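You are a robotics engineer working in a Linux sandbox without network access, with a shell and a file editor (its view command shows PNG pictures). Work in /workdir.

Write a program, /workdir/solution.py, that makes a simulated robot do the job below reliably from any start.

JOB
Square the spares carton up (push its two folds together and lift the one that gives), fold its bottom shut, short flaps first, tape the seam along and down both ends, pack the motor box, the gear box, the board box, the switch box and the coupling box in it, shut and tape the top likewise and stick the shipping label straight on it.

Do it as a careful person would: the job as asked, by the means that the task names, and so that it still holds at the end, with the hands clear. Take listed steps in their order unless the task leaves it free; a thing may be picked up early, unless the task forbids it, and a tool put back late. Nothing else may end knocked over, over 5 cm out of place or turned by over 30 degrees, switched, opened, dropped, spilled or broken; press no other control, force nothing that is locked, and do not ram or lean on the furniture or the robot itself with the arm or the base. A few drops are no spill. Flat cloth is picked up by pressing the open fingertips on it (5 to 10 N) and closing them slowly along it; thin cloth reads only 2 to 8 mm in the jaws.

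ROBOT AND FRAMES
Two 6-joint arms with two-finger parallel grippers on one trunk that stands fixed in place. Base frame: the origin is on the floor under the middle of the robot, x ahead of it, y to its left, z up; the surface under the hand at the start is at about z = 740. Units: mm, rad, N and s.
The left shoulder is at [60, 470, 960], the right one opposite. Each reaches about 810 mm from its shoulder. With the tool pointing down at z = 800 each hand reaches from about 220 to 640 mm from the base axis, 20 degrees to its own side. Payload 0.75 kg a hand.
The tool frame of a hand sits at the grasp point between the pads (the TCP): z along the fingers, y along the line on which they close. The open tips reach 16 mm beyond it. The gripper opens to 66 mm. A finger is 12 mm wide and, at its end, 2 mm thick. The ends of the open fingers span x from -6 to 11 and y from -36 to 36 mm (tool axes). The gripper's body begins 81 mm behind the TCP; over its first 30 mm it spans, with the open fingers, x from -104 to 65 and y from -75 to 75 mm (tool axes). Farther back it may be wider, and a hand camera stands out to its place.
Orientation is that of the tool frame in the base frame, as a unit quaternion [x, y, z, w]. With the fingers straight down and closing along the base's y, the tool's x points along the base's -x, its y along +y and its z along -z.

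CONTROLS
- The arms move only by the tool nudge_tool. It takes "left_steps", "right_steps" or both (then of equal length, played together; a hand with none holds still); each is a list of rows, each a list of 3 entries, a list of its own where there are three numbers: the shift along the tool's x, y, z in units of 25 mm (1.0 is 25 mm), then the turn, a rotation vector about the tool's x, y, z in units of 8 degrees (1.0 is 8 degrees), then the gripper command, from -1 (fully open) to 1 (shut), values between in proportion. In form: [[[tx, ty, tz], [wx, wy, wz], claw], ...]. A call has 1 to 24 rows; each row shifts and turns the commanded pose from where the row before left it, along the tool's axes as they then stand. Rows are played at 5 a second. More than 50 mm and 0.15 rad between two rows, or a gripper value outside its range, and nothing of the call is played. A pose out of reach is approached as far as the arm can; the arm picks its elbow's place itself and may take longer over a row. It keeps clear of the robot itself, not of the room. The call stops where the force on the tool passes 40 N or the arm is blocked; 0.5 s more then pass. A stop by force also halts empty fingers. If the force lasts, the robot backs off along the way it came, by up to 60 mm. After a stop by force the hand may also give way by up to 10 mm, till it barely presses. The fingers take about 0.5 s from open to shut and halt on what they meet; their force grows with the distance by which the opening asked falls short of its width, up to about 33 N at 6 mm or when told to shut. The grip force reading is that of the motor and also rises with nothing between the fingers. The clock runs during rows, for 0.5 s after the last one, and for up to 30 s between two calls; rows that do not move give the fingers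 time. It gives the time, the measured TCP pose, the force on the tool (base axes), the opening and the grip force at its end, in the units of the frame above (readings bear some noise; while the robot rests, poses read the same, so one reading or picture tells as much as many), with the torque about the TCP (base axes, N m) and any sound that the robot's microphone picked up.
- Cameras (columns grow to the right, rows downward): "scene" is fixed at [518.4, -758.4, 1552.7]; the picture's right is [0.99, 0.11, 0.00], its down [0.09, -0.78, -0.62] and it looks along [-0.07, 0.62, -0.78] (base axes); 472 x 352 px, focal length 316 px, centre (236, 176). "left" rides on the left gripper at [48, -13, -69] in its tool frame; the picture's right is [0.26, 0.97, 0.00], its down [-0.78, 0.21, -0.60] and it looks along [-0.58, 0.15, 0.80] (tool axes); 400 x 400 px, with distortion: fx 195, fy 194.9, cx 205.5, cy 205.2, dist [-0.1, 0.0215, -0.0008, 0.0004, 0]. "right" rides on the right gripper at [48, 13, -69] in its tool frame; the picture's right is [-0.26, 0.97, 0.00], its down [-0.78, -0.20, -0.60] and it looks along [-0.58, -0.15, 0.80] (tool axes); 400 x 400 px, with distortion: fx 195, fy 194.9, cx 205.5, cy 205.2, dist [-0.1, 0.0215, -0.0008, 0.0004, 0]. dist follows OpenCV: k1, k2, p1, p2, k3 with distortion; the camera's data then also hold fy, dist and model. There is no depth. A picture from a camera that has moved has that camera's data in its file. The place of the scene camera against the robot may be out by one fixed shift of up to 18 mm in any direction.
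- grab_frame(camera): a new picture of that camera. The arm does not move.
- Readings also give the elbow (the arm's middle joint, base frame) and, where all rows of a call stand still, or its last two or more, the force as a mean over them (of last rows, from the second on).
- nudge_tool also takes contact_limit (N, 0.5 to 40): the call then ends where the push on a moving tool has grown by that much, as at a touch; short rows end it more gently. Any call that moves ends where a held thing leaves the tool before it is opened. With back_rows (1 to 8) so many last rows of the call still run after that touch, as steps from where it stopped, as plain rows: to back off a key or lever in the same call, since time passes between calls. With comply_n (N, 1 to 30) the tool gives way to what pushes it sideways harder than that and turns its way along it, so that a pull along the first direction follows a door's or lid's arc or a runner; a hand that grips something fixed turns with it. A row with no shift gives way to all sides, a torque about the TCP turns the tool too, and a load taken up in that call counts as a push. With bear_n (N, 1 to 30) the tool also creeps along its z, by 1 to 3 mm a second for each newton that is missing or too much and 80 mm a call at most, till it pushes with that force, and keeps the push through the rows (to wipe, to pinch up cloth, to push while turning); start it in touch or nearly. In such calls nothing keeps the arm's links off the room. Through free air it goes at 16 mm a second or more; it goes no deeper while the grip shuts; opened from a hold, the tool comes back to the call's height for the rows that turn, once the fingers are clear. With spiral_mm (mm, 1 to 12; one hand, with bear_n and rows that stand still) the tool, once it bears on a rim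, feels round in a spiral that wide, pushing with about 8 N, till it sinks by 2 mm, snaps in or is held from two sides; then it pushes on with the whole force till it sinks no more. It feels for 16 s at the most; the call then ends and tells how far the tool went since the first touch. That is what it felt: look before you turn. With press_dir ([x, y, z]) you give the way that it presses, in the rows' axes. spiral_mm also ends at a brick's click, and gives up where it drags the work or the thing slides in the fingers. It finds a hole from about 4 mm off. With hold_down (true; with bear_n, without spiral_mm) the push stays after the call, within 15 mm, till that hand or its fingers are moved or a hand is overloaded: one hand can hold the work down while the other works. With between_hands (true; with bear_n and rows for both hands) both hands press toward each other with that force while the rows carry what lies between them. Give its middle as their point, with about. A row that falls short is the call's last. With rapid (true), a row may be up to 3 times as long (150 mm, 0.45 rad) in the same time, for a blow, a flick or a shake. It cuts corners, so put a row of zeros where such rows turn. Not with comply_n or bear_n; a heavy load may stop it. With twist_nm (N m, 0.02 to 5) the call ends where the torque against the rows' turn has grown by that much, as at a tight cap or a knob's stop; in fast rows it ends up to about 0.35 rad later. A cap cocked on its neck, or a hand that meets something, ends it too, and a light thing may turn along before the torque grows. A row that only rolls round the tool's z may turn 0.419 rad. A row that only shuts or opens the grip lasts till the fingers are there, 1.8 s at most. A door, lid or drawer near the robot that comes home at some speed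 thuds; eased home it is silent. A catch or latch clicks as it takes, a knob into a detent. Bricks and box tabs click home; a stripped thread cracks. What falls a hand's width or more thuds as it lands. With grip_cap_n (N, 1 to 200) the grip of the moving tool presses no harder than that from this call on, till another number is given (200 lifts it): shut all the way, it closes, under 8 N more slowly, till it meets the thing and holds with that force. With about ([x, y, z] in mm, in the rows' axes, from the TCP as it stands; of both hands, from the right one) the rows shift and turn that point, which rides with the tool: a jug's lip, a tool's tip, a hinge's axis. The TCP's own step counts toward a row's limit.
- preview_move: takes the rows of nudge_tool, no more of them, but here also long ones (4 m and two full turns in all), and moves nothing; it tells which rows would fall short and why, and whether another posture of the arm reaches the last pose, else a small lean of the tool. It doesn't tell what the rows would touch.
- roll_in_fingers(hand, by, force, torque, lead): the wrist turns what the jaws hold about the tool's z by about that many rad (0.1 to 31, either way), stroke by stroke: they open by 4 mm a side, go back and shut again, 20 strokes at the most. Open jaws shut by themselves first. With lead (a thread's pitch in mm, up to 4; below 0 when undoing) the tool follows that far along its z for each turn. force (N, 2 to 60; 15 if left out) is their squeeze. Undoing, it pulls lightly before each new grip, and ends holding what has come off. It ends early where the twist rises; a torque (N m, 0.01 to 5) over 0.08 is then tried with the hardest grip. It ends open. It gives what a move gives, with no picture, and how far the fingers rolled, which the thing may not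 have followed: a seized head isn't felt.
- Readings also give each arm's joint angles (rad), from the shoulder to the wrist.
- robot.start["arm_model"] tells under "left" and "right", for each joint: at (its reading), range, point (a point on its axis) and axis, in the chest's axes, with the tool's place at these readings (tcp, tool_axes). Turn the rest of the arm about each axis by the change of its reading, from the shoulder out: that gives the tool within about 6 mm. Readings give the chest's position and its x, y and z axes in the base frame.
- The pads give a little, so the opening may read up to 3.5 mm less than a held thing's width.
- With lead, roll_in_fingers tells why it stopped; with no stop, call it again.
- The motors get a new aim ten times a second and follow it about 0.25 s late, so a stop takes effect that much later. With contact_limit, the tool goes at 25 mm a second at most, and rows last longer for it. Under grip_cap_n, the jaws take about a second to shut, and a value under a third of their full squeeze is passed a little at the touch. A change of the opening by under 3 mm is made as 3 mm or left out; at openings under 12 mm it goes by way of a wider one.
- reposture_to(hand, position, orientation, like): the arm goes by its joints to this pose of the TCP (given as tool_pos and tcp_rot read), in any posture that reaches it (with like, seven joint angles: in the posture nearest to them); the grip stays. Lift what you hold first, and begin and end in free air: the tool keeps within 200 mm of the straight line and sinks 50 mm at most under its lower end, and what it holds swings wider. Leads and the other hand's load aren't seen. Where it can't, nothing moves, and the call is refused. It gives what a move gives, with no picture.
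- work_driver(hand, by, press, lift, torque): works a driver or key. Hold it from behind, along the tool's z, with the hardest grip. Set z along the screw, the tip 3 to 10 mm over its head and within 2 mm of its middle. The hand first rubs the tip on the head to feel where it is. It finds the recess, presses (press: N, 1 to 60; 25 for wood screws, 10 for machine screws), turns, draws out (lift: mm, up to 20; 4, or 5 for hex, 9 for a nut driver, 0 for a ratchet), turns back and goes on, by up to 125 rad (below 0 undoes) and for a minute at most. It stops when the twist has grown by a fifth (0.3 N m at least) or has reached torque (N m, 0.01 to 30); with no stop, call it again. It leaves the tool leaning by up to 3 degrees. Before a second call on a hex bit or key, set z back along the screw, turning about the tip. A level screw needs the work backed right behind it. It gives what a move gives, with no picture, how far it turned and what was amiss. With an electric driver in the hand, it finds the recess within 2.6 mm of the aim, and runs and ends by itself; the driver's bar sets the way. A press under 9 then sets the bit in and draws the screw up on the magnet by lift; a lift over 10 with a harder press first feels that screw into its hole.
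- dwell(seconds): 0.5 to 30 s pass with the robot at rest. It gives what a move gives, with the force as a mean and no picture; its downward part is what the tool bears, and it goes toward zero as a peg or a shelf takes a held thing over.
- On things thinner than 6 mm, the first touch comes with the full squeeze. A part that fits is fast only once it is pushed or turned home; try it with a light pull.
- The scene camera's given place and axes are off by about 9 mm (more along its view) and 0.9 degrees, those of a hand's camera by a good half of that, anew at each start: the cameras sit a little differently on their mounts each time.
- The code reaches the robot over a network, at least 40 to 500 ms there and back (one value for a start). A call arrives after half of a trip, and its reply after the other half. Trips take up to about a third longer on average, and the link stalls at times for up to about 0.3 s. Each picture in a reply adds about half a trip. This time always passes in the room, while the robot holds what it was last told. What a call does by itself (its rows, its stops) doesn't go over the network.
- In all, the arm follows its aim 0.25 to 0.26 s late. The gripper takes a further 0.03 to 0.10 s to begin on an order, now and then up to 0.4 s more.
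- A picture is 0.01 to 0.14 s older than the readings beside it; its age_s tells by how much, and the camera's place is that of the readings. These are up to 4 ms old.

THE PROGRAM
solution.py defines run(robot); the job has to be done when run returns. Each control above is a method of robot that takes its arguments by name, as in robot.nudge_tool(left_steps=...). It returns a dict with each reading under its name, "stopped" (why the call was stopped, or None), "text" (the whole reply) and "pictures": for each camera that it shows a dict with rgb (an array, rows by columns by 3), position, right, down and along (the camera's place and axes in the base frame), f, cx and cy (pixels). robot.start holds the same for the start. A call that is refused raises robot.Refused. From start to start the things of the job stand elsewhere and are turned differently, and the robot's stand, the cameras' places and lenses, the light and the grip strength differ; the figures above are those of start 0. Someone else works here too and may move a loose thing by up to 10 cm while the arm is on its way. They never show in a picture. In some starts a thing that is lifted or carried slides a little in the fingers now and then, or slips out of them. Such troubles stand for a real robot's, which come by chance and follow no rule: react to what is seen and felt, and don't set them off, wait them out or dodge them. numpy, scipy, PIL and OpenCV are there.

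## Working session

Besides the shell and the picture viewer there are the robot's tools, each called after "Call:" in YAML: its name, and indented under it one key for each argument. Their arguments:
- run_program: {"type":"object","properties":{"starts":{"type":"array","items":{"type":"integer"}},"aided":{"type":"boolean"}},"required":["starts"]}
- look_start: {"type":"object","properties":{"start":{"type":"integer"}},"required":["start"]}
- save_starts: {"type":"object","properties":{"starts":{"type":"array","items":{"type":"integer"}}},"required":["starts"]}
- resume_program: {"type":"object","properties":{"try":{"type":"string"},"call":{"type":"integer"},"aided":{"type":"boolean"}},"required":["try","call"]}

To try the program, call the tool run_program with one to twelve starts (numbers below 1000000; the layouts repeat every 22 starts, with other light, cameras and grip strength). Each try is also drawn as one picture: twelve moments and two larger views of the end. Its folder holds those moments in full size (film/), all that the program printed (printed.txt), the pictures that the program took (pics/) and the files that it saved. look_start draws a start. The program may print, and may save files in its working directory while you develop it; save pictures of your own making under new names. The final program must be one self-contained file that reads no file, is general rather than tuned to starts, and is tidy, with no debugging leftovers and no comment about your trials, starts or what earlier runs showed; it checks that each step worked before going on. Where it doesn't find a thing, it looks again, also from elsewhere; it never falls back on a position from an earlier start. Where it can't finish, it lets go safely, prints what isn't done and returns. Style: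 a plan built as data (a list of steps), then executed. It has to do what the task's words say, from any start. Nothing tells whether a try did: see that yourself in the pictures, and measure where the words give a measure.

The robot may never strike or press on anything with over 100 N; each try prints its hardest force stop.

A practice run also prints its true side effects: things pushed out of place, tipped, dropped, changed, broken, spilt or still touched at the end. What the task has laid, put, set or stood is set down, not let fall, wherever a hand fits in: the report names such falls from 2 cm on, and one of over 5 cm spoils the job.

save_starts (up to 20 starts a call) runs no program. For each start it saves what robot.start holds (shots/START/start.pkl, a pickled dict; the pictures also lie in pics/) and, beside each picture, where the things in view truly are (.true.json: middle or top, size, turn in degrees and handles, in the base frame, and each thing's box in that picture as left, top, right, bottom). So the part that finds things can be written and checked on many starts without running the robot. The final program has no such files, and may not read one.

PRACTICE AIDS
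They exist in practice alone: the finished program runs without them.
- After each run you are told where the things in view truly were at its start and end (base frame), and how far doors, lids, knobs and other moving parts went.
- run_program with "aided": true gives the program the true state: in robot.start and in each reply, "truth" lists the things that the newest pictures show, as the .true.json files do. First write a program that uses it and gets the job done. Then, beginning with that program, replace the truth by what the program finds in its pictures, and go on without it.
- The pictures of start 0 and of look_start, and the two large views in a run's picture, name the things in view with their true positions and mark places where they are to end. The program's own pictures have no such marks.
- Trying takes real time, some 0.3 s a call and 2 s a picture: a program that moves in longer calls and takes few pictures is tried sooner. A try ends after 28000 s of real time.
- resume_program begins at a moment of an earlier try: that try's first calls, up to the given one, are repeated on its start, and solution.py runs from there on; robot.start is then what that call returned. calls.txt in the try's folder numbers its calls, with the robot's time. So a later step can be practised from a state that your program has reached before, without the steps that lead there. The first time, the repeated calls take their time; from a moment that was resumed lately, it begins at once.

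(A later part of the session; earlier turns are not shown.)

Call:
run_program:
  starts: [68,69,70,71,72,73,74,75,76,77,78,79]
  aided: true

```text
start 68: the program ran to its end; ended at 1455 s after 716 calls; force stops 0; side effects: none; picture: runs/115_start68/film.png
truly, at the start (base frame, mm): spares carton middle [418.0, -255.0, 742.0], turned -84.0 degrees; motor box middle [485.0, -36.0, 763.0], turned -76.0 degrees; spares carton inside top [374.0, -259.0, 828.0], turned -84.0 degrees; gear box middle [635.0, -163.0, 756.0], turned -6.0 degrees; board box middle [395.0, 72.0, 751.0], turned 154.0 degrees; switch box middle [413.0, 210.0, 753.0], turned -140.0 degrees; coupling box middle [579.0, -52.0, 755.0], turned -180.0 degrees; shipping label middle [656.0, 139.0, 815.0], turned -99.0 degrees; spares carton left bottom flap middle [325.0, -229.0, 749.0], turned to 0.0 degrees (shut 90.0, open 0.0); spares carton left wall middle [415.0, -220.0, 749.0], turned to 2.0 degrees (shut 90.0, open 0.0); spares carton front bottom flap middle [325.0, -264.0, 742.0], turned to 0.0 degrees (shut 90.0, open 0.0); spares carton left top flap middle [504.0, -211.0, 749.0], turned to 0.0 degrees (shut 90.0, open 0.0); spares carton front top flap middle [511.0, -246.0, 742.0], turned to 0.0 degrees (shut 90.0, open 0.0); spares carton back bottom flap middle [342.0, -433.0, 752.0], turned to 0.0 degrees (shut 90.0, open 0.0); spares carton back wall middle [435.0, -424.0, 752.0], turned to 178.0 degrees (shut 90.0, open 0.0); spares carton right bottom flap middle [349.0, -468.0, 745.0], turned to -0.0 degrees (shut 90.0, open 0.0)
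truly, at the end (base frame, mm): spares carton middle [511.0, -161.0, 792.0], turned -56.0 degrees; shipping label middle [403.0, -230.0, 845.0], turned -146.0 degrees; spares carton right top flap middle [484.0, -278.0, 839.0], turned to 89.9 degrees (shut 90.0, open 0.0); spares carton back top flap middle [407.0, -239.0, 843.0], turned to 90.1 degrees (shut 90.0, open 0.0); spares carton back wall middle [371.0, -263.0, 792.0], turned to 92.2 degrees (shut 90.0, open 0.0); spares carton right wall middle [509.0, -313.0, 792.0], turned to 87.8 degrees (shut 90.0, open 0.0); spares carton front top flap middle [475.0, -185.0, 843.0], turned to 90.0 degrees (shut 90.0, open 0.0); red tape gun middle [524.0, -642.0, 769.0], turned 14.0 degrees
truly, parts that move: spares carton left bottom flap turns from 90 (shut) to 0 (open) degrees: 0 at the start, -4.8 to 99.7 on the way, 89.7 at the end; spares carton left wall turns from 90 (shut) to 0 (open) degrees: 2 at the start, 2 to 94.7 on the way, 87.8 at the end; spares carton front bottom flap turns from 90 (shut) to 0 (open) degrees: 0 at the start, -7.2 to 90.3 on the way, 90 at the end; spares carton left top flap turns from 90 (shut) to 0 (open) degrees: 0 at the start, -0.8 to 96.2 on the way, 89.9 at the end; spares carton front top flap turns from 90 (shut) to 0 (open) degrees: 0 at the start, -7.4 to 90.3 on the way, 90 at the end; spares carton back bottom flap turns from 90 (shut) to 0 (open) degrees: 0 at the start, -8.8 to 90.3 on the way, 90 at the end; spares carton back wall turns from 90 (shut) to 0 (open) degrees: 178 at the start, 50 to 178 on the way, 92.2 at the end; spares carton right bottom flap turns from 90 (shut) to 0 (open) degrees: -0 at the start, -0.8 to 112.1 on the way, 89.7 at the end
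done

start 69: the program ran to its end; ended at 707 s after 403 calls; force stops 0; side effects: none; picture: runs/115_start69/film.png
truly, at the start (base frame, mm): motor box middle [378.0, -41.0, 763.0], turned -119.0 degrees; spares carton inside top [414.0, -255.0, 828.0], turned -96.0 degrees; gear box middle [375.0, 94.0, 756.0], turned 6.0 degrees; board box middle [620.0, -61.0, 751.0], turned -107.0 degrees; switch box middle [518.0, 181.0, 753.0], turned 150.0 degrees; coupling box middle [470.0, 93.0, 755.0], turned -40.0 degrees; shipping label middle [636.0, 68.0, 815.0], turned -91.0 degrees; spares carton back wall middle [441.0, -429.0, 752.0], turned to 178.0 degrees (shut 90.0, open 0.0); spares carton back bottom flap middle [348.0, -419.0, 752.0], turned to 0.0 degrees (shut 90.0, open 0.0); spares carton right wall middle [437.0, -464.0, 745.0], turned to 2.0 degrees (shut 90.0, open 0.0); spares carton back top flap middle [534.0, -438.0, 752.0], turned to 0.0 degrees (shut 90.0, open 0.0); spares carton left wall middle [462.0, -225.0, 749.0], turned to 2.0 degrees (shut 90.0, open 0.0); spares carton front bottom flap middle [365.0, -250.0, 742.0], turned to 0.0 degrees (shut 90.0, open 0.0); spares carton right bottom flap middle [348.0, -454.0, 745.0], turned to -0.0 degrees (shut 90.0, open 0.0); spares carton left bottom flap middle [373.0, -215.0, 749.0], turned to 0.0 degrees (shut 90.0, open 0.0); spares carton front top flap middle [552.0, -269.0, 742.0], turned to 0.0 degrees (shut 90.0, open 0.0)
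truly, at the end (base frame, mm): spares carton middle [371.0, -237.0, 876.0], turned -53.0 degrees; spares carton inside top [439.0, -184.0, 921.0], turned -53.0 degrees; gear box middle [418.0, -793.0, 756.0], turned -42.0 degrees; board box middle [516.0, -791.0, 751.0], turned 54.0 degrees; shipping label middle [636.0, 68.0, 815.0], turned -91.0 degrees; spares carton right bottom flap middle [490.0, -248.0, 923.0], turned to 89.9 degrees (shut 90.0, open 0.0); spares carton front bottom flap middle [405.0, -210.0, 927.0], turned to 90.1 degrees (shut 90.0, open 0.0); spares carton right wall middle [516.0, -283.0, 876.0], turned to 87.9 degrees (shut 90.0, open 0.0); spares carton back bottom flap middle [478.0, -162.0, 927.0], turned to 90.2 degrees (shut 90.0, open 0.0); spares carton left bottom flap middle [392.0, -125.0, 923.0], turned to 89.9 degrees (shut 90.0, open 0.0); spares carton front top flap middle [371.0, -236.0, 783.0], turned to 0.5 degrees (shut 90.0, open 0.0); spares carton right top flap middle [515.0, -283.0, 787.0], turned to -0.0 degrees (shut 90.0, open 0.0); spares carton back wall middle [512.0, -136.0, 876.0], turned to 92.1 degrees (shut 90.0, open 0.0); red tape gun middle [466.0, -644.0, 769.0], turned 13.0 degrees; spares carton left wall middle [367.0, -89.0, 876.0], turned to 87.9 degrees (shut 90.0, open 0.0)
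truly, parts that move: spares carton back wall turns from 90 (shut) to 0 (open) degrees: 178 at the start, 50.5 to 178 on the way, 92.1 at the end; spares carton back bottom flap turns from 90 (shut) to 0 (open) degrees: 0 at the start, -9.5 to 90.3 on the way, 90.2 at the end; spares carton right wall turns from 90 (shut) to 0 (open) degrees: 2 at the start, 2 to 129.5 on the way, 87.9 at the end; spares carton back top flap turns from 90 (shut) to 0 (open) degrees: 0 at the start, -1.7 to 3.8 on the way, 1 at the end; spares carton left wall turns from 90 (shut) to 0 (open) degrees: 2 at the start, 2 to 129.5 on the way, 87.9 at the end; spares carton front bottom flap turns from 90 (shut) to 0 (open) degrees: 0 at the start, -8.8 to 90.3 on the way, 90.1 at the end; spares carton right bottom flap turns from 90 (shut) to 0 (open) degrees: -0 at the start, -1.9 to 114.8 on the way, 89.9 at the end; spares carton left bottom flap turns from 90 (shut) to 0 (open) degrees: 0 at the start, -2.8 to 100.6 on the way, 89.9 at the end
trouble in "clear the boxes off the work place": the coupling box has been moved
trouble in "clear the boxes off the work place": the coupling box has been moved
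trouble in "choose a site for packing": no room to stand the carton
not done: choose a site for packing; turn the carton over; spread the long flaps; pack the motor box; pack the gear box; pack the board box; pack the switch box

start 70: the program ran to its end; ended at 1673 s after 815 calls; force stops 0; side effects: none; picture: runs/115_start70/film.png
truly, at the start (base frame, mm): spares carton middle [423.0, -209.0, 742.0], turned -82.0 degrees; motor box middle [366.0, 66.0, 763.0], turned -66.0 degrees; spares carton inside top [379.0, -215.0, 828.0], turned -82.0 degrees; gear box middle [658.0, -118.0, 756.0], turned -44.0 degrees; board box middle [392.0, 218.0, 751.0], turned -75.0 degrees; switch box middle [505.0, 132.0, 753.0], turned 95.0 degrees; coupling box middle [521.0, -26.0, 755.0], turned -32.0 degrees; shipping label middle [674.0, 164.0, 815.0], turned -112.0 degrees; spares carton left bottom flap middle [329.0, -186.0, 749.0], turned to 0.0 degrees (shut 90.0, open 0.0); spares carton front bottom flap middle [330.0, -222.0, 742.0], turned to 0.0 degrees (shut 90.0, open 0.0); spares carton left wall middle [419.0, -174.0, 749.0], turned to 2.0 degrees (shut 90.0, open 0.0); spares carton left top flap middle [508.0, -162.0, 749.0], turned to 0.0 degrees (shut 90.0, open 0.0); spares carton back bottom flap middle [353.0, -390.0, 752.0], turned to 0.0 degrees (shut 90.0, open 0.0); spares carton front top flap middle [516.0, -197.0, 742.0], turned to 0.0 degrees (shut 90.0, open 0.0); spares carton back wall middle [446.0, -377.0, 752.0], turned to 178.0 degrees (shut 90.0, open 0.0); spares carton back top flap middle [539.0, -365.0, 752.0], turned to 0.0 degrees (shut 90.0, open 0.0)
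truly, at the end (base frame, mm): spares carton middle [523.0, -145.0, 792.0], turned -56.0 degrees; shipping label middle [412.0, -222.0, 845.0], turned -145.0 degrees; red tape gun middle [520.0, -598.0, 769.0], turned 11.0 degrees
truly, parts that move: spares carton left bottom flap turns from 90 (shut) to 0 (open) degrees: 0 at the start, -2.3 to 104.6 on the way, 89.7 at the end; spares carton front bottom flap turns from 90 (shut) to 0 (open) degrees: 0 at the start, -7.9 to 90.3 on the way, 90 at the end; spares carton left wall turns from 90 (shut) to 0 (open) degrees: 2 at the start, 2 to 129.6 on the way, 87.8 at the end; spares carton left top flap turns from 90 (shut) to 0 (open) degrees: 0 at the start, 0 to 96.1 on the way, 89.8 at the end; spares carton back bottom flap turns from 90 (shut) to 0 (open) degrees: 0 at the start, -9.6 to 90.7 on the way, 90 at the end; spares carton front top flap turns from 90 (shut) to 0 (open) degrees: 0 at the start, -8 to 90.3 on the way, 90 at the end; spares carton back wall turns from 90 (shut) to 0 (open) degrees: 178 at the start, 50.4 to 178 on the way, 92.2 at the end; spares carton back top flap turns from 90 (shut) to 0 (open) degrees: 0 at the start, -7.2 to 90.3 on the way, 90.1 at the end
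trouble in "clear the boxes off the work place": the board box has been moved
done

start 71: the program ran to its end; ended at 1576 s after 760 calls; force stops 0; side effects: none; picture: runs/115_start71/film.png
truly, at the start (base frame, mm): spares carton middle [447.0, -242.0, 742.0], turned -106.0 degrees; motor box middle [378.0, 45.0, 763.0], turned 163.0 degrees; spares carton inside top [404.0, -229.0, 828.0], turned -106.0 degrees; gear box middle [393.0, 169.0, 756.0], turned 165.0 degrees; board box middle [503.0, 129.0, 751.0], turned -76.0 degrees; switch box middle [461.0, -63.0, 753.0], turned 88.0 degrees; coupling box middle [549.0, -55.0, 755.0], turned -88.0 degrees; shipping label middle [633.0, 84.0, 815.0], turned -108.0 degrees; spares carton left bottom flap middle [370.0, -183.0, 749.0], turned to 0.0 degrees (shut 90.0, open 0.0); spares carton front bottom flap middle [357.0, -216.0, 742.0], turned to 0.0 degrees (shut 90.0, open 0.0); spares carton left wall middle [457.0, -208.0, 749.0], turned to 2.0 degrees (shut 90.0, open 0.0); spares carton back bottom flap middle [310.0, -379.0, 752.0], turned to 0.0 degrees (shut 90.0, open 0.0); spares carton back wall middle [400.0, -405.0, 752.0], turned to 178.0 degrees (shut 90.0, open 0.0); spares carton left top flap middle [543.0, -233.0, 749.0], turned to 0.0 degrees (shut 90.0, open 0.0); spares carton front top flap middle [537.0, -268.0, 742.0], turned to 0.0 degrees (shut 90.0, open 0.0); spares carton back top flap middle [490.0, -431.0, 752.0], turned to 0.0 degrees (shut 90.0, open 0.0)
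truly, at the end (base frame, mm): spares carton middle [532.0, -148.0, 792.0], turned -55.0 degrees; shipping label middle [497.0, -179.0, 845.0], turned -144.0 degrees; spares carton back top flap middle [429.0, -228.0, 843.0], turned to 89.5 degrees (shut 90.0, open 0.0); spares carton right top flap middle [507.0, -266.0, 839.0], turned to 90.0 degrees (shut 90.0, open 0.0); spares carton back wall middle [394.0, -253.0, 792.0], turned to 92.1 degrees (shut 90.0, open 0.0); spares carton right wall middle [533.0, -300.0, 792.0], turned to 87.9 degrees (shut 90.0, open 0.0); spares carton front top flap middle [497.0, -173.0, 843.0], turned to 90.2 degrees (shut 90.0, open 0.0); spares carton left top flap middle [419.0, -136.0, 839.0], turned to 90.0 degrees (shut 90.0, open 0.0); red tape gun middle [473.0, -644.0, 769.0], turned 14.0 degrees
truly, parts that move: spares carton left bottom flap turns from 90 (shut) to 0 (open) degrees: 0 at the start, -1 to 103 on the way, 89.7 at the end; spares carton front bottom flap turns from 90 (shut) to 0 (open) degrees: 0 at the start, -7.4 to 90.3 on the way, 90 at the end; spares carton left wall turns from 90 (shut) to 0 (open) degrees: 2 at the start, 2 to 129.5 on the way, 87.9 at the end; spares carton back bottom flap turns from 90 (shut) to 0 (open) degrees: 0 at the start, -8.7 to 90.3 on the way, 90 at the end; spares carton back wall turns from 90 (shut) to 0 (open) degrees: 178 at the start, 50.5 to 178 on the way, 92.1 at the end; spares carton left top flap turns from 90 (shut) to 0 (open) degrees: 0 at the start, -1.3 to 95.9 on the way, 90 at the end; spares carton front top flap turns from 90 (shut) to 0 (open) degrees: 0 at the start, -8.5 to 90.3 on the way, 90.2 at the end; spares carton back top flap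 turns from 90 (shut) to 0 (open) degrees: 0 at the start, -7.2 to 90.3 on the way, 89.5 at the end
done

start 72: the program ran to its end; ended at 1199 s after 720 calls; force stops 0; side effects: sc carton front top is still touched; picture: runs/115_start72/film.png
truly, at the start (base frame, mm): spares carton middle [366.0, -274.0, 742.0], turned -68.0 degrees; motor box middle [464.0, 137.0, 763.0], turned 17.0 degrees; spares carton inside top [325.0, -291.0, 828.0], turned -68.0 degrees; gear box middle [361.0, 128.0, 756.0], turned 3.0 degrees; board box middle [460.0, -44.0, 751.0], turned 165.0 degrees; switch box middle [473.0, 48.0, 753.0], turned 29.0 degrees; coupling box middle [667.0, -140.0, 755.0], turned -179.0 degrees; shipping label middle [585.0, 58.0, 815.0], turned -76.0 degrees; spares carton left top flap middle [437.0, -207.0, 749.0], turned to 0.0 degrees (shut 90.0, open 0.0); spares carton left wall middle [353.0, -241.0, 749.0], turned to 2.0 degrees (shut 90.0, open 0.0); label feeder middle [610.0, 64.0, 777.0], turned -76.0 degrees; spares carton front top flap middle [453.0, -239.0, 742.0], turned to 0.0 degrees (shut 90.0, open 0.0); spares carton back wall middle [430.0, -431.0, 752.0], turned to 178.0 degrees (shut 90.0, open 0.0); spares carton back top flap middle [517.0, -396.0, 752.0], turned to 0.0 degrees (shut 90.0, open 0.0); spares carton left bottom flap middle [270.0, -275.0, 749.0], turned to 0.0 degrees (shut 90.0, open 0.0); spares carton front bottom flap middle [279.0, -309.0, 742.0], turned to 0.0 degrees (shut 90.0, open 0.0)
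truly, at the end (base frame, mm): spares carton middle [462.0, 478.0, 1049.0], turned -31.0 degrees; motor box middle [373.0, 479.0, 929.0], turned -28.0 degrees; gear box middle [369.0, 441.0, 941.0], turned 152.0 degrees; switch box middle [443.0, 444.0, 872.0], turned 149.0 degrees; shipping label middle [585.0, 58.0, 815.0], turned -76.0 degrees; spares carton left top flap middle [341.0, 456.0, 1041.0], turned to 89.7 degrees (shut 90.0, open 0.0); spares carton front top flap middle [422.0, 426.0, 1035.0], turned to 89.9 degrees (shut 90.0, open 0.0); spares carton left wall middle [321.0, 517.0, 1044.0], turned to 87.7 degrees (shut 90.0, open 0.0); spares carton back top flap middle [372.0, 411.0, 965.0], turned to 89.6 degrees (shut 90.0, open 0.0); spares carton left bottom flap middle [366.0, 540.0, 1005.0], turned to 89.7 degrees (shut 90.0, open 0.0); spares carton front bottom flap middle [448.0, 516.0, 996.0], turned to 89.8 degrees (shut 90.0, open 0.0); spares carton back wall middle [358.0, 449.0, 913.0], turned to 92.3 degrees (shut 90.0, open 0.0); spares carton back bottom flap middle [398.0, 501.0, 926.0], turned to 89.7 degrees (shut 90.0, open 0.0); red tape gun middle [460.0, -692.0, 769.0], turned 17.0 degrees
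truly, parts that move: spares carton left top flap turns from 90 (shut) to 0 (open) degrees: 0 at the start, -1.2 to 96.1 on the way, 89.7 at the end; spares carton left wall turns from 90 (shut) to 0 (open) degrees: 2 at the start, 2 to 129 on the way, 87.7 at the end; spares carton front top flap turns from 90 (shut) to 0 (open) degrees: 0 at the start, -8.9 to 90.3 on the way, 89.9 at the end; spares carton back wall turns from 90 (shut) to 0 (open) degrees: 178 at the start, 51 to 178 on the way, 92.3 at the end; spares carton back top flap turns from 90 (shut) to 0 (open) degrees: 0 at the start, -7.1 to 90.3 on the way, 89.6 at the end; spares carton left bottom flap turns from 90 (shut) to 0 (open) degrees: 0 at the start, -2.2 to 108.3 on the way, 89.7 at the end; spares carton front bottom flap turns from 90 (shut) to 0 (open) degrees: 0 at the start, -7.3 to 90.3 on the way, 89.8 at the end; spares carton back bottom flap turns from 90 (shut) to 0 (open) degrees: 0 at the start, -9 to 90.3 on the way, 89.7 at the end
trouble in "clear the boxes off the work place": the motor box has been moved
trouble in "clear the boxes off the work place": the motor box has been moved
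trouble in "check the tape on the top": the carton does not show where or as it should be
trouble in "check the tape on the top": the carton does not show where or as it should be
trouble in "check the tape on the top": the carton does not show where or as it should be
not done: check the tape on the top; lay the label on; press the label down

start 73: the program ran to its end; ended at 1388 s after 826 calls; force stops 0; side effects: none; picture: runs/115_start73/film.png
truly, at the start (base frame, mm): spares carton middle [500.0, -209.0, 742.0], turned -68.0 degrees; motor box middle [347.0, 7.0, 763.0], turned -180.0 degrees; spares carton inside top [459.0, -225.0, 828.0], turned -68.0 degrees; gear box middle [379.0, 179.0, 756.0], turned 7.0 degrees; board box middle [525.0, 13.0, 751.0], turned 158.0 degrees; switch box middle [571.0, 102.0, 753.0], turned 21.0 degrees; shipping label middle [686.0, 143.0, 815.0], turned -87.0 degrees; spares carton left bottom flap middle [404.0, -209.0, 749.0], turned to 0.0 degrees (shut 90.0, open 0.0); spares carton front bottom flap middle [413.0, -244.0, 742.0], turned to 0.0 degrees (shut 90.0, open 0.0); spares carton left wall middle [487.0, -176.0, 749.0], turned to 2.0 degrees (shut 90.0, open 0.0); spares carton left top flap middle [571.0, -143.0, 749.0], turned to 0.0 degrees (shut 90.0, open 0.0); spares carton back bottom flap middle [476.0, -402.0, 752.0], turned to 0.0 degrees (shut 90.0, open 0.0); spares carton front top flap middle [587.0, -174.0, 742.0], turned to 0.0 degrees (shut 90.0, open 0.0); spares carton back wall middle [563.0, -367.0, 752.0], turned to 178.0 degrees (shut 90.0, open 0.0); spares carton back top flap middle [650.0, -332.0, 752.0], turned to 0.0 degrees (shut 90.0, open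 0.0); label feeder middle [712.0, 145.0, 777.0], turned -87.0 degrees
truly, at the end (base frame, mm): spares carton middle [520.0, -155.0, 792.0], turned -55.0 degrees; shipping label middle [415.0, -232.0, 845.0], turned -145.0 degrees
truly, parts that move: spares carton left bottom flap turns from 90 (shut) to 0 (open) degrees: 0 at the start, -0.1 to 97.8 on the way, 89.7 at the end; spares carton front bottom flap turns from 90 (shut) to 0 (open) degrees: 0 at the start, -8.8 to 90.3 on the way, 90 at the end; spares carton left wall turns from 90 (shut) to 0 (open) degrees: 2 at the start, 2 to 129.6 on the way, 87.8 at the end; spares carton left top flap turns from 90 (shut) to 0 (open) degrees: 0 at the start, -1.1 to 96.2 on the way, 89.8 at the end; spares carton back bottom flap turns from 90 (shut) to 0 (open) degrees: 0 at the start, -9.6 to 90.3 on the way, 90 at the end; spares carton front top flap turns from 90 (shut) to 0 (open) degrees: 0 at the start, -8 to 90.3 on the way, 90 at the end; spares carton back wall turns from 90 (shut) to 0 (open) degrees: 178 at the start, 50.4 to 178 on the way, 92.2 at the end; spares carton back top flap turns from 90 (shut) to 0 (open) degrees: 0 at the start, -6.7 to 90.3 on the way, 90.1 at the end
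trouble in "calibrate the arms and cameras": the carton was moved meanwhile
done

start 74: the program ran to its end; ended at 1368 s after 784 calls; force stops 0; side effects: none; picture: runs/115_start74/film.png
truly, at the start (base frame, mm): motor box middle [395.0, 42.0, 763.0], turned -91.0 degrees; spares carton inside top [445.0, -175.0, 828.0], turned -90.0 degrees; gear box middle [403.0, 156.0, 756.0], turned 93.0 degrees; board box middle [524.0, 37.0, 751.0], turned -29.0 degrees; switch box middle [547.0, 206.0, 753.0], turned -90.0 degrees; coupling box middle [425.0, 240.0, 755.0], turned 100.0 degrees; shipping label middle [645.0, 125.0, 815.0], turned -90.0 degrees; spares carton front bottom flap middle [396.0, -175.0, 742.0], turned to 0.0 degrees (shut 90.0, open 0.0); spares carton left bottom flap middle [400.0, -140.0, 749.0], turned to 0.0 degrees (shut 90.0, open 0.0); spares carton back bottom flap middle [396.0, -345.0, 752.0], turned to 0.0 degrees (shut 90.0, open 0.0); spares carton left wall middle [490.0, -140.0, 749.0], turned to 2.0 degrees (shut 90.0, open 0.0); spares carton right bottom flap middle [400.0, -380.0, 745.0], turned to -0.0 degrees (shut 90.0, open 0.0); spares carton back wall middle [490.0, -345.0, 752.0], turned to 178.0 degrees (shut 90.0, open 0.0); spares carton right wall middle [490.0, -380.0, 745.0], turned to 2.0 degrees (shut 90.0, open 0.0); spares carton left top flap middle [580.0, -140.0, 749.0], turned to 0.0 degrees (shut 90.0, open 0.0); spares carton front top flap middle [584.0, -175.0, 742.0], turned to 0.0 degrees (shut 90.0, open 0.0)
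truly, at the end (base frame, mm): spares carton middle [526.0, -146.0, 792.0], turned -54.0 degrees; shipping label middle [422.0, -221.0, 845.0], turned -143.0 degrees
truly, parts that move: spares carton front bottom flap turns from 90 (shut) to 0 (open) degrees: 0 at the start, -8 to 90.3 on the way, 90 at the end; spares carton left bottom flap turns from 90 (shut) to 0 (open) degrees: 0 at the start, -1.4 to 96.1 on the way, 89.7 at the end; spares carton back bottom flap turns from 90 (shut) to 0 (open) degrees: 0 at the start, -8.5 to 90.4 on the way, 90 at the end; spares carton left wall turns from 90 (shut) to 0 (open) degrees: 2 at the start, 2 to 130.4 on the way, 87.7 at the end; spares carton right bottom flap turns from 90 (shut) to 0 (open) degrees: -0 at the start, -0 to 110.3 on the way, 89.8 at the end; spares carton back wall turns from 90 (shut) to 0 (open) degrees: 178 at the start, 49.6 to 178 on the way, 92.3 at the end; spares carton right wall turns from 90 (shut) to 0 (open) degrees: 2 at the start, 2 to 130.4 on the way, 87.7 at the end; spares carton left top flap turns from 90 (shut) to 0 (open) degrees: 0 at the start, -1.4 to 96.3 on the way, 89.8 at the end
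trouble in "clear the boxes off the work place": the switch box was not where it had been
done

start 75: the program ran to its end; ended at 1463 s after 757 calls; force stops 0; side effects: none; picture: runs/115_start75/film.png
truly, at the start (base frame, mm): spares carton middle [455.0, -124.0, 742.0], turned -100.0 degrees; motor box middle [369.0, 158.0, 763.0], turned -108.0 degrees; spares carton inside top [411.0, -116.0, 828.0], turned -100.0 degrees; gear box middle [421.0, 263.0, 756.0], turned -109.0 degrees; board box middle [497.0, 68.0, 751.0], turned 72.0 degrees; switch box middle [581.0, 239.0, 753.0], turned -16.0 degrees; coupling box middle [586.0, 47.0, 755.0], turned -153.0 degrees; shipping label middle [704.0, 175.0, 815.0], turned -102.0 degrees; spares carton left bottom flap middle [372.0, -73.0, 749.0], turned to 0.0 degrees (shut 90.0, open 0.0); spares carton front bottom flap middle [362.0, -107.0, 742.0], turned to 0.0 degrees (shut 90.0, open 0.0); spares carton left wall middle [461.0, -89.0, 749.0], turned to 2.0 degrees (shut 90.0, open 0.0); spares carton back bottom flap middle [333.0, -274.0, 752.0], turned to 0.0 degrees (shut 90.0, open 0.0); spares carton back wall middle [425.0, -291.0, 752.0], turned to 178.0 degrees (shut 90.0, open 0.0); spares carton left top flap middle [550.0, -105.0, 749.0], turned to 0.0 degrees (shut 90.0, open 0.0); spares carton front top flap middle [547.0, -140.0, 742.0], turned to 0.0 degrees (shut 90.0, open 0.0); spares carton back top flap middle [517.0, -307.0, 752.0], turned to 0.0 degrees (shut 90.0, open 0.0)
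truly, at the end (base frame, mm): spares carton middle [516.0, -120.0, 792.0], turned -53.0 degrees; shipping label middle [408.0, -196.0, 845.0], turned -143.0 degrees; spares carton back top flap middle [416.0, -204.0, 843.0], turned to 90.1 degrees (shut 90.0, open 0.0); spares carton right top flap middle [495.0, -239.0, 839.0], turned to 89.8 degrees (shut 90.0, open 0.0); spares carton back wall middle [381.0, -230.0, 792.0], turned to 92.2 degrees (shut 90.0, open 0.0); spares carton right wall middle [522.0, -272.0, 792.0], turned to 87.8 degrees (shut 90.0, open 0.0); red tape gun middle [520.0, -494.0, 769.0], turned 13.0 degrees; spares carton front top flap middle [481.0, -146.0, 843.0], turned to 90.0 degrees (shut 90.0, open 0.0); spares carton left top flap middle [402.0, -112.0, 839.0], turned to 89.8 degrees (shut 90.0, open 0.0)
truly, parts that move: spares carton left bottom flap turns from 90 (shut) to 0 (open) degrees: 0 at the start, -3.3 to 104.3 on the way, 89.7 at the end; spares carton front bottom flap turns from 90 (shut) to 0 (open) degrees: 0 at the start, -7.9 to 90.3 on the way, 90 at the end; spares carton left wall turns from 90 (shut) to 0 (open) degrees: 2 at the start, 2 to 129.9 on the way, 87.8 at the end; spares carton back bottom flap turns from 90 (shut) to 0 (open) degrees: 0 at the start, -9.5 to 90.3 on the way, 90 at the end; spares carton back wall turns from 90 (shut) to 0 (open) degrees: 178 at the start, 50.1 to 178 on the way, 92.2 at the end; spares carton left top flap turns from 90 (shut) to 0 (open) degrees: 0 at the start, -1.4 to 96.8 on the way, 89.8 at the end; spares carton front top flap turns from 90 (shut) to 0 (open) degrees: 0 at the start, -8.4 to 90.3 on the way, 90 at the end; spares carton back top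 flap turns from 90 (shut) to 0 (open) degrees: 0 at the start, -7.6 to 90.3 on the way, 90.1 at the end
done

start 76: the program ran to its end; ended at 1517 s after 764 calls; force stops 0; side effects: none; picture: runs/115_start76/film.png
truly, at the start (base frame, mm): spares carton middle [441.0, -346.0, 742.0], turned -88.0 degrees; motor box middle [339.0, -98.0, 763.0], turned -179.0 degrees; spares carton inside top [396.0, -348.0, 828.0], turned -88.0 degrees; gear box middle [313.0, 3.0, 756.0], turned -173.0 degrees; board box middle [432.0, 84.0, 751.0], turned -177.0 degrees; switch box middle [493.0, -148.0, 753.0], turned 160.0 degrees; coupling box middle [488.0, -22.0, 755.0], turned 150.0 degrees; shipping label middle [652.0, -105.0, 815.0], turned -96.0 degrees; spares carton front bottom flap middle [347.0, -350.0, 742.0], turned to 0.0 degrees (shut 90.0, open 0.0); spares carton left bottom flap middle [350.0, -314.0, 749.0], turned to 0.0 degrees (shut 90.0, open 0.0); spares carton back bottom flap middle [353.0, -519.0, 752.0], turned to 0.0 degrees (shut 90.0, open 0.0); spares carton left wall middle [439.0, -311.0, 749.0], turned to 2.0 degrees (shut 90.0, open 0.0); spares carton back wall middle [447.0, -516.0, 752.0], turned to 178.0 degrees (shut 90.0, open 0.0); spares carton right bottom flap middle [358.0, -554.0, 745.0], turned to -0.0 degrees (shut 90.0, open 0.0); spares carton right wall middle [448.0, -551.0, 745.0], turned to 2.0 degrees (shut 90.0, open 0.0); spares carton left top flap middle [529.0, -308.0, 749.0], turned to 0.0 degrees (shut 90.0, open 0.0)
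truly, at the end (base frame, mm): spares carton middle [517.0, -156.0, 792.0], turned -52.0 degrees; shipping label middle [472.0, -174.0, 845.0], turned 38.0 degrees; red tape gun middle [472.0, -746.0, 769.0], turned 12.0 degrees
truly, parts that move: spares carton front bottom flap turns from 90 (shut) to 0 (open) degrees: 0 at the start, -8 to 90.3 on the way, 90 at the end; spares carton left bottom flap turns from 90 (shut) to 0 (open) degrees: 0 at the start, -4 to 103.6 on the way, 89.7 at the end; spares carton back bottom flap turns from 90 (shut) to 0 (open) degrees: 0 at the start, -13.4 to 90.3 on the way, 90 at the end; spares carton left wall turns from 90 (shut) to 0 (open) degrees: 2 at the start, 2 to 130.9 on the way, 88.1 at the end; spares carton back wall turns from 90 (shut) to 0 (open) degrees: 178 at the start, 49.1 to 178 on the way, 91.9 at the end; spares carton right bottom flap turns from 90 (shut) to 0 (open) degrees: -0 at the start, -1.4 to 114.6 on the way, 89.8 at the end; spares carton right wall turns from 90 (shut) to 0 (open) degrees: 2 at the start, 2 to 130.9 on the way, 88.1 at the end; spares carton left top flap turns from 90 (shut) to 0 (open) degrees: 0 at the start, -1.1 to 96 on the way, 89.9 at the end
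done

start 77: the program ran to its end; ended at 1337 s after 752 calls; force stops 0; side effects: none; picture: runs/115_start77/film.png
truly, at the start (base frame, mm): spares carton middle [445.0, -220.0, 742.0], turned -108.0 degrees; motor box middle [314.0, 25.0, 763.0], turned -97.0 degrees; spares carton inside top [403.0, -206.0, 828.0], turned -108.0 degrees; gear box middle [526.0, 237.0, 756.0], turned -41.0 degrees; board box middle [392.0, 4.0, 751.0], turned 88.0 degrees; switch box middle [401.0, 190.0, 753.0], turned 117.0 degrees; coupling box middle [587.0, -53.0, 755.0], turned -171.0 degrees; shipping label middle [632.0, 85.0, 815.0], turned -98.0 degrees; spares carton left bottom flap middle [370.0, -159.0, 749.0], turned to 0.0 degrees (shut 90.0, open 0.0); spares carton front bottom flap middle [356.0, -191.0, 742.0], turned to 0.0 degrees (shut 90.0, open 0.0); spares carton left wall middle [456.0, -186.0, 749.0], turned to 2.0 degrees (shut 90.0, open 0.0); spares carton back bottom flap middle [305.0, -353.0, 752.0], turned to 0.0 degrees (shut 90.0, open 0.0); spares carton back wall middle [394.0, -382.0, 752.0], turned to 178.0 degrees (shut 90.0, open 0.0); spares carton right bottom flap middle [298.0, -388.0, 745.0], turned to -0.0 degrees (shut 90.0, open 0.0); spares carton left top flap middle [542.0, -213.0, 749.0], turned to 0.0 degrees (shut 90.0, open 0.0); spares carton front top flap middle [535.0, -248.0, 742.0], turned to 0.0 degrees (shut 90.0, open 0.0)
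truly, at the end (base frame, mm): spares carton middle [521.0, -151.0, 792.0], turned -56.0 degrees; shipping label middle [486.0, -171.0, 845.0], turned -146.0 degrees; red tape gun middle [462.0, -639.0, 769.0], turned 20.0 degrees
truly, parts that move: spares carton left bottom flap turns from 90 (shut) to 0 (open) degrees: 0 at the start, -1.7 to 100.3 on the way, 89.7 at the end; spares carton front bottom flap turns from 90 (shut) to 0 (open) degrees: 0 at the start, -7.4 to 90.3 on the way, 90 at the end; spares carton left wall turns from 90 (shut) to 0 (open) degrees: 2 at the start, 2 to 130.2 on the way, 87.8 at the end; spares carton back bottom flap turns from 90 (shut) to 0 (open) degrees: 0 at the start, -8.6 to 90.3 on the way, 90 at the end; spares carton back wall turns from 90 (shut) to 0 (open) degrees: 178 at the start, 49.8 to 178 on the way, 92.2 at the end; spares carton right bottom flap turns from 90 (shut) to 0 (open) degrees: -0 at the start, -0.5 to 112.9 on the way, 89.7 at the end; spares carton left top flap turns from 90 (shut) to 0 (open) degrees: 0 at the start, -1 to 91.6 on the way, 89.8 at the end; spares carton front top flap turns from 90 (shut) to 0 (open) degrees: 0 at the start, -8.2 to 90.3 on the way, 90.1 at the end
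trouble in "clear the boxes off the work place": the motor box has been moved
trouble in "clear the boxes off the work place": the motor box has been moved
done

start 78: the program ran to its end; ended at 1440 s after 704 calls; force stops 0; side effects: none; picture: runs/115_start78/film.png
truly, at the start (base frame, mm): spares carton middle [479.0, -377.0, 742.0], turned -70.0 degrees; motor box middle [422.0, 10.0, 763.0], turned 102.0 degrees; spares carton inside top [437.0, -392.0, 828.0], turned -70.0 degrees; gear box middle [318.0, -182.0, 756.0], turned 165.0 degrees; board box middle [559.0, -172.0, 751.0], turned -40.0 degrees; switch box middle [353.0, 148.0, 753.0], turned -114.0 degrees; coupling box middle [430.0, -146.0, 755.0], turned -5.0 degrees; shipping label middle [542.0, -45.0, 815.0], turned -78.0 degrees; spares carton left bottom flap middle [382.0, -375.0, 749.0], turned to 0.0 degrees (shut 90.0, open 0.0); spares carton front bottom flap middle [391.0, -409.0, 742.0], turned to 0.0 degrees (shut 90.0, open 0.0); label feeder middle [567.0, -40.0, 777.0], turned -78.0 degrees; spares carton left wall middle [467.0, -344.0, 749.0], turned to 2.0 degrees (shut 90.0, open 0.0); spares carton back bottom flap middle [450.0, -568.0, 752.0], turned to 0.0 degrees (shut 90.0, open 0.0); spares carton right bottom flap middle [466.0, -600.0, 745.0], turned to -0.0 degrees (shut 90.0, open 0.0); spares carton back wall middle [538.0, -536.0, 752.0], turned to 178.0 degrees (shut 90.0, open 0.0); spares carton left top flap middle [551.0, -312.0, 749.0], turned to 0.0 degrees (shut 90.0, open 0.0)
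truly, at the end (base frame, mm): spares carton middle [503.0, -177.0, 792.0], turned -59.0 degrees; shipping label middle [381.0, -224.0, 845.0], turned -149.0 degrees; spares carton right top flap middle [469.0, -292.0, 839.0], turned to 89.8 degrees (shut 90.0, open 0.0); spares carton back top flap middle [394.0, -249.0, 843.0], turned to 90.1 degrees (shut 90.0, open 0.0); spares carton right wall middle [492.0, -328.0, 792.0], turned to 87.8 degrees (shut 90.0, open 0.0); spares carton back wall middle [357.0, -271.0, 792.0], turned to 92.2 degrees (shut 90.0, open 0.0); spares carton front top flap middle [466.0, -199.0, 843.0], turned to 90.0 degrees (shut 90.0, open 0.0); spares carton left top flap middle [391.0, -155.0, 839.0], turned to 89.8 degrees (shut 90.0, open 0.0)
truly, parts that move: spares carton left bottom flap turns from 90 (shut) to 0 (open) degrees: 0 at the start, -0.6 to 95.1 on the way, 89.7 at the end; spares carton front bottom flap turns from 90 (shut) to 0 (open) degrees: 0 at the start, -9.2 to 90.3 on the way, 90 at the end; spares carton left wall turns from 90 (shut) to 0 (open) degrees: 2 at the start, 2 to 130.4 on the way, 87.8 at the end; spares carton back bottom flap turns from 90 (shut) to 0 (open) degrees: 0 at the start, -9.9 to 90.3 on the way, 90 at the end; spares carton right bottom flap turns from 90 (shut) to 0 (open) degrees: -0 at the start, -1.2 to 112.1 on the way, 89.8 at the end; spares carton back wall turns from 90 (shut) to 0 (open) degrees: 178 at the start, 49.6 to 178 on the way, 92.2 at the end; spares carton left top flap turns from 90 (shut) to 0 (open) degrees: 0 at the start, -1.2 to 95.7 on the way, 89.8 at the end; spares carton front top flap turns from 90 (shut) to 0 (open) degrees: 0 at the start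, -8.2 to 90.3 on the way, 90 at the end
done

start 79: the program ran to its end; ended at 1303 s after 738 calls; force stops 0; side effects: none; picture: runs/115_start79/film.png
truly, at the start (base frame, mm): motor box middle [311.0, -57.0, 763.0], turned -80.0 degrees; spares carton inside top [382.0, -269.0, 828.0], turned -86.0 degrees; gear box middle [349.0, 102.0, 756.0], turned 150.0 degrees; board box middle [392.0, -36.0, 751.0], turned 97.0 degrees; switch box middle [497.0, -91.0, 753.0], turned -25.0 degrees; coupling box middle [498.0, 162.0, 755.0], turned -72.0 degrees; shipping label middle [582.0, 36.0, 815.0], turned -86.0 degrees; spares carton left bottom flap middle [334.0, -237.0, 749.0], turned to 0.0 degrees (shut 90.0, open 0.0); spares carton front bottom flap middle [332.0, -273.0, 742.0], turned to 0.0 degrees (shut 90.0, open 0.0); spares carton left wall middle [424.0, -231.0, 749.0], turned to 2.0 degrees (shut 90.0, open 0.0); spares carton back bottom flap middle [344.0, -442.0, 752.0], turned to 0.0 degrees (shut 90.0, open 0.0); spares carton back wall middle [437.0, -436.0, 752.0], turned to 178.0 degrees (shut 90.0, open 0.0); spares carton left top flap middle [514.0, -225.0, 749.0], turned to 0.0 degrees (shut 90.0, open 0.0); spares carton front top flap middle [520.0, -260.0, 742.0], turned to 0.0 degrees (shut 90.0, open 0.0); spares carton back top flap middle [531.0, -430.0, 752.0], turned to 0.0 degrees (shut 90.0, open 0.0); label feeder middle [608.0, 38.0, 777.0], turned -86.0 degrees
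truly, at the end (base frame, mm): spares carton middle [519.0, -155.0, 792.0], turned -56.0 degrees; shipping label middle [409.0, -229.0, 845.0], turned -145.0 degrees; red tape gun middle [419.0, -694.0, 769.0], turned 13.0 degrees
truly, parts that move: spares carton left bottom flap turns from 90 (shut) to 0 (open) degrees: 0 at the start, -1.8 to 97.4 on the way, 89.7 at the end; spares carton front bottom flap turns from 90 (shut) to 0 (open) degrees: 0 at the start, -7.8 to 90.3 on the way, 90 at the end; spares carton left wall turns from 90 (shut) to 0 (open) degrees: 2 at the start, 2 to 130 on the way, 87.8 at the end; spares carton back bottom flap turns from 90 (shut) to 0 (open) degrees: 0 at the start, -9 to 90.3 on the way, 90 at the end; spares carton back wall turns from 90 (shut) to 0 (open) degrees: 178 at the start, 50 to 178 on the way, 92.2 at the end; spares carton left top flap turns from 90 (shut) to 0 (open) degrees: 0 at the start, -1.4 to 95.9 on the way, 89.7 at the end; spares carton front top flap turns from 90 (shut) to 0 (open) degrees: 0 at the start, -8.3 to 90.3 on the way, 90 at the end; spares carton back top flap turns from 90 (shut) to 0 (open) degrees: 0 at the start, -8 to 90.3 on the way, 90 at the end
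trouble in "clear the boxes off the work place": the coupling box was not where it had been
done
```

```bash
cd /workdir && ls && wc -l src/*.py && ls runs | tail -14
```

```text
__pycache__
dev
pics
runs
shots
solution.py
src
start0
tools
v
   302 src/a_geometry.py
   155 src/b_things.py
   255 src/c_vision.py
   148 src/d_calibration.py
   175 src/e_survey.py
   314 src/f_arms.py
   128 src/g_bench.py
    93 src/h_prepare.py
   291 src/i_boxes.py
   234 src/j_erect.py
   300 src/k_closing.py
   291 src/l_taping.py
    67 src/m_flip.py
    55 src/n_packing.py
   171 src/o_label.py
    62 src/y_site.py
    94 src/z_plan.py
  3135 total
114_start66
114_start67
115_start68
115_start69
115_start70
115_start71
115_start72
115_start73
115_start74
115_start75
115_start76
115_start77
115_start78
115_start79
```

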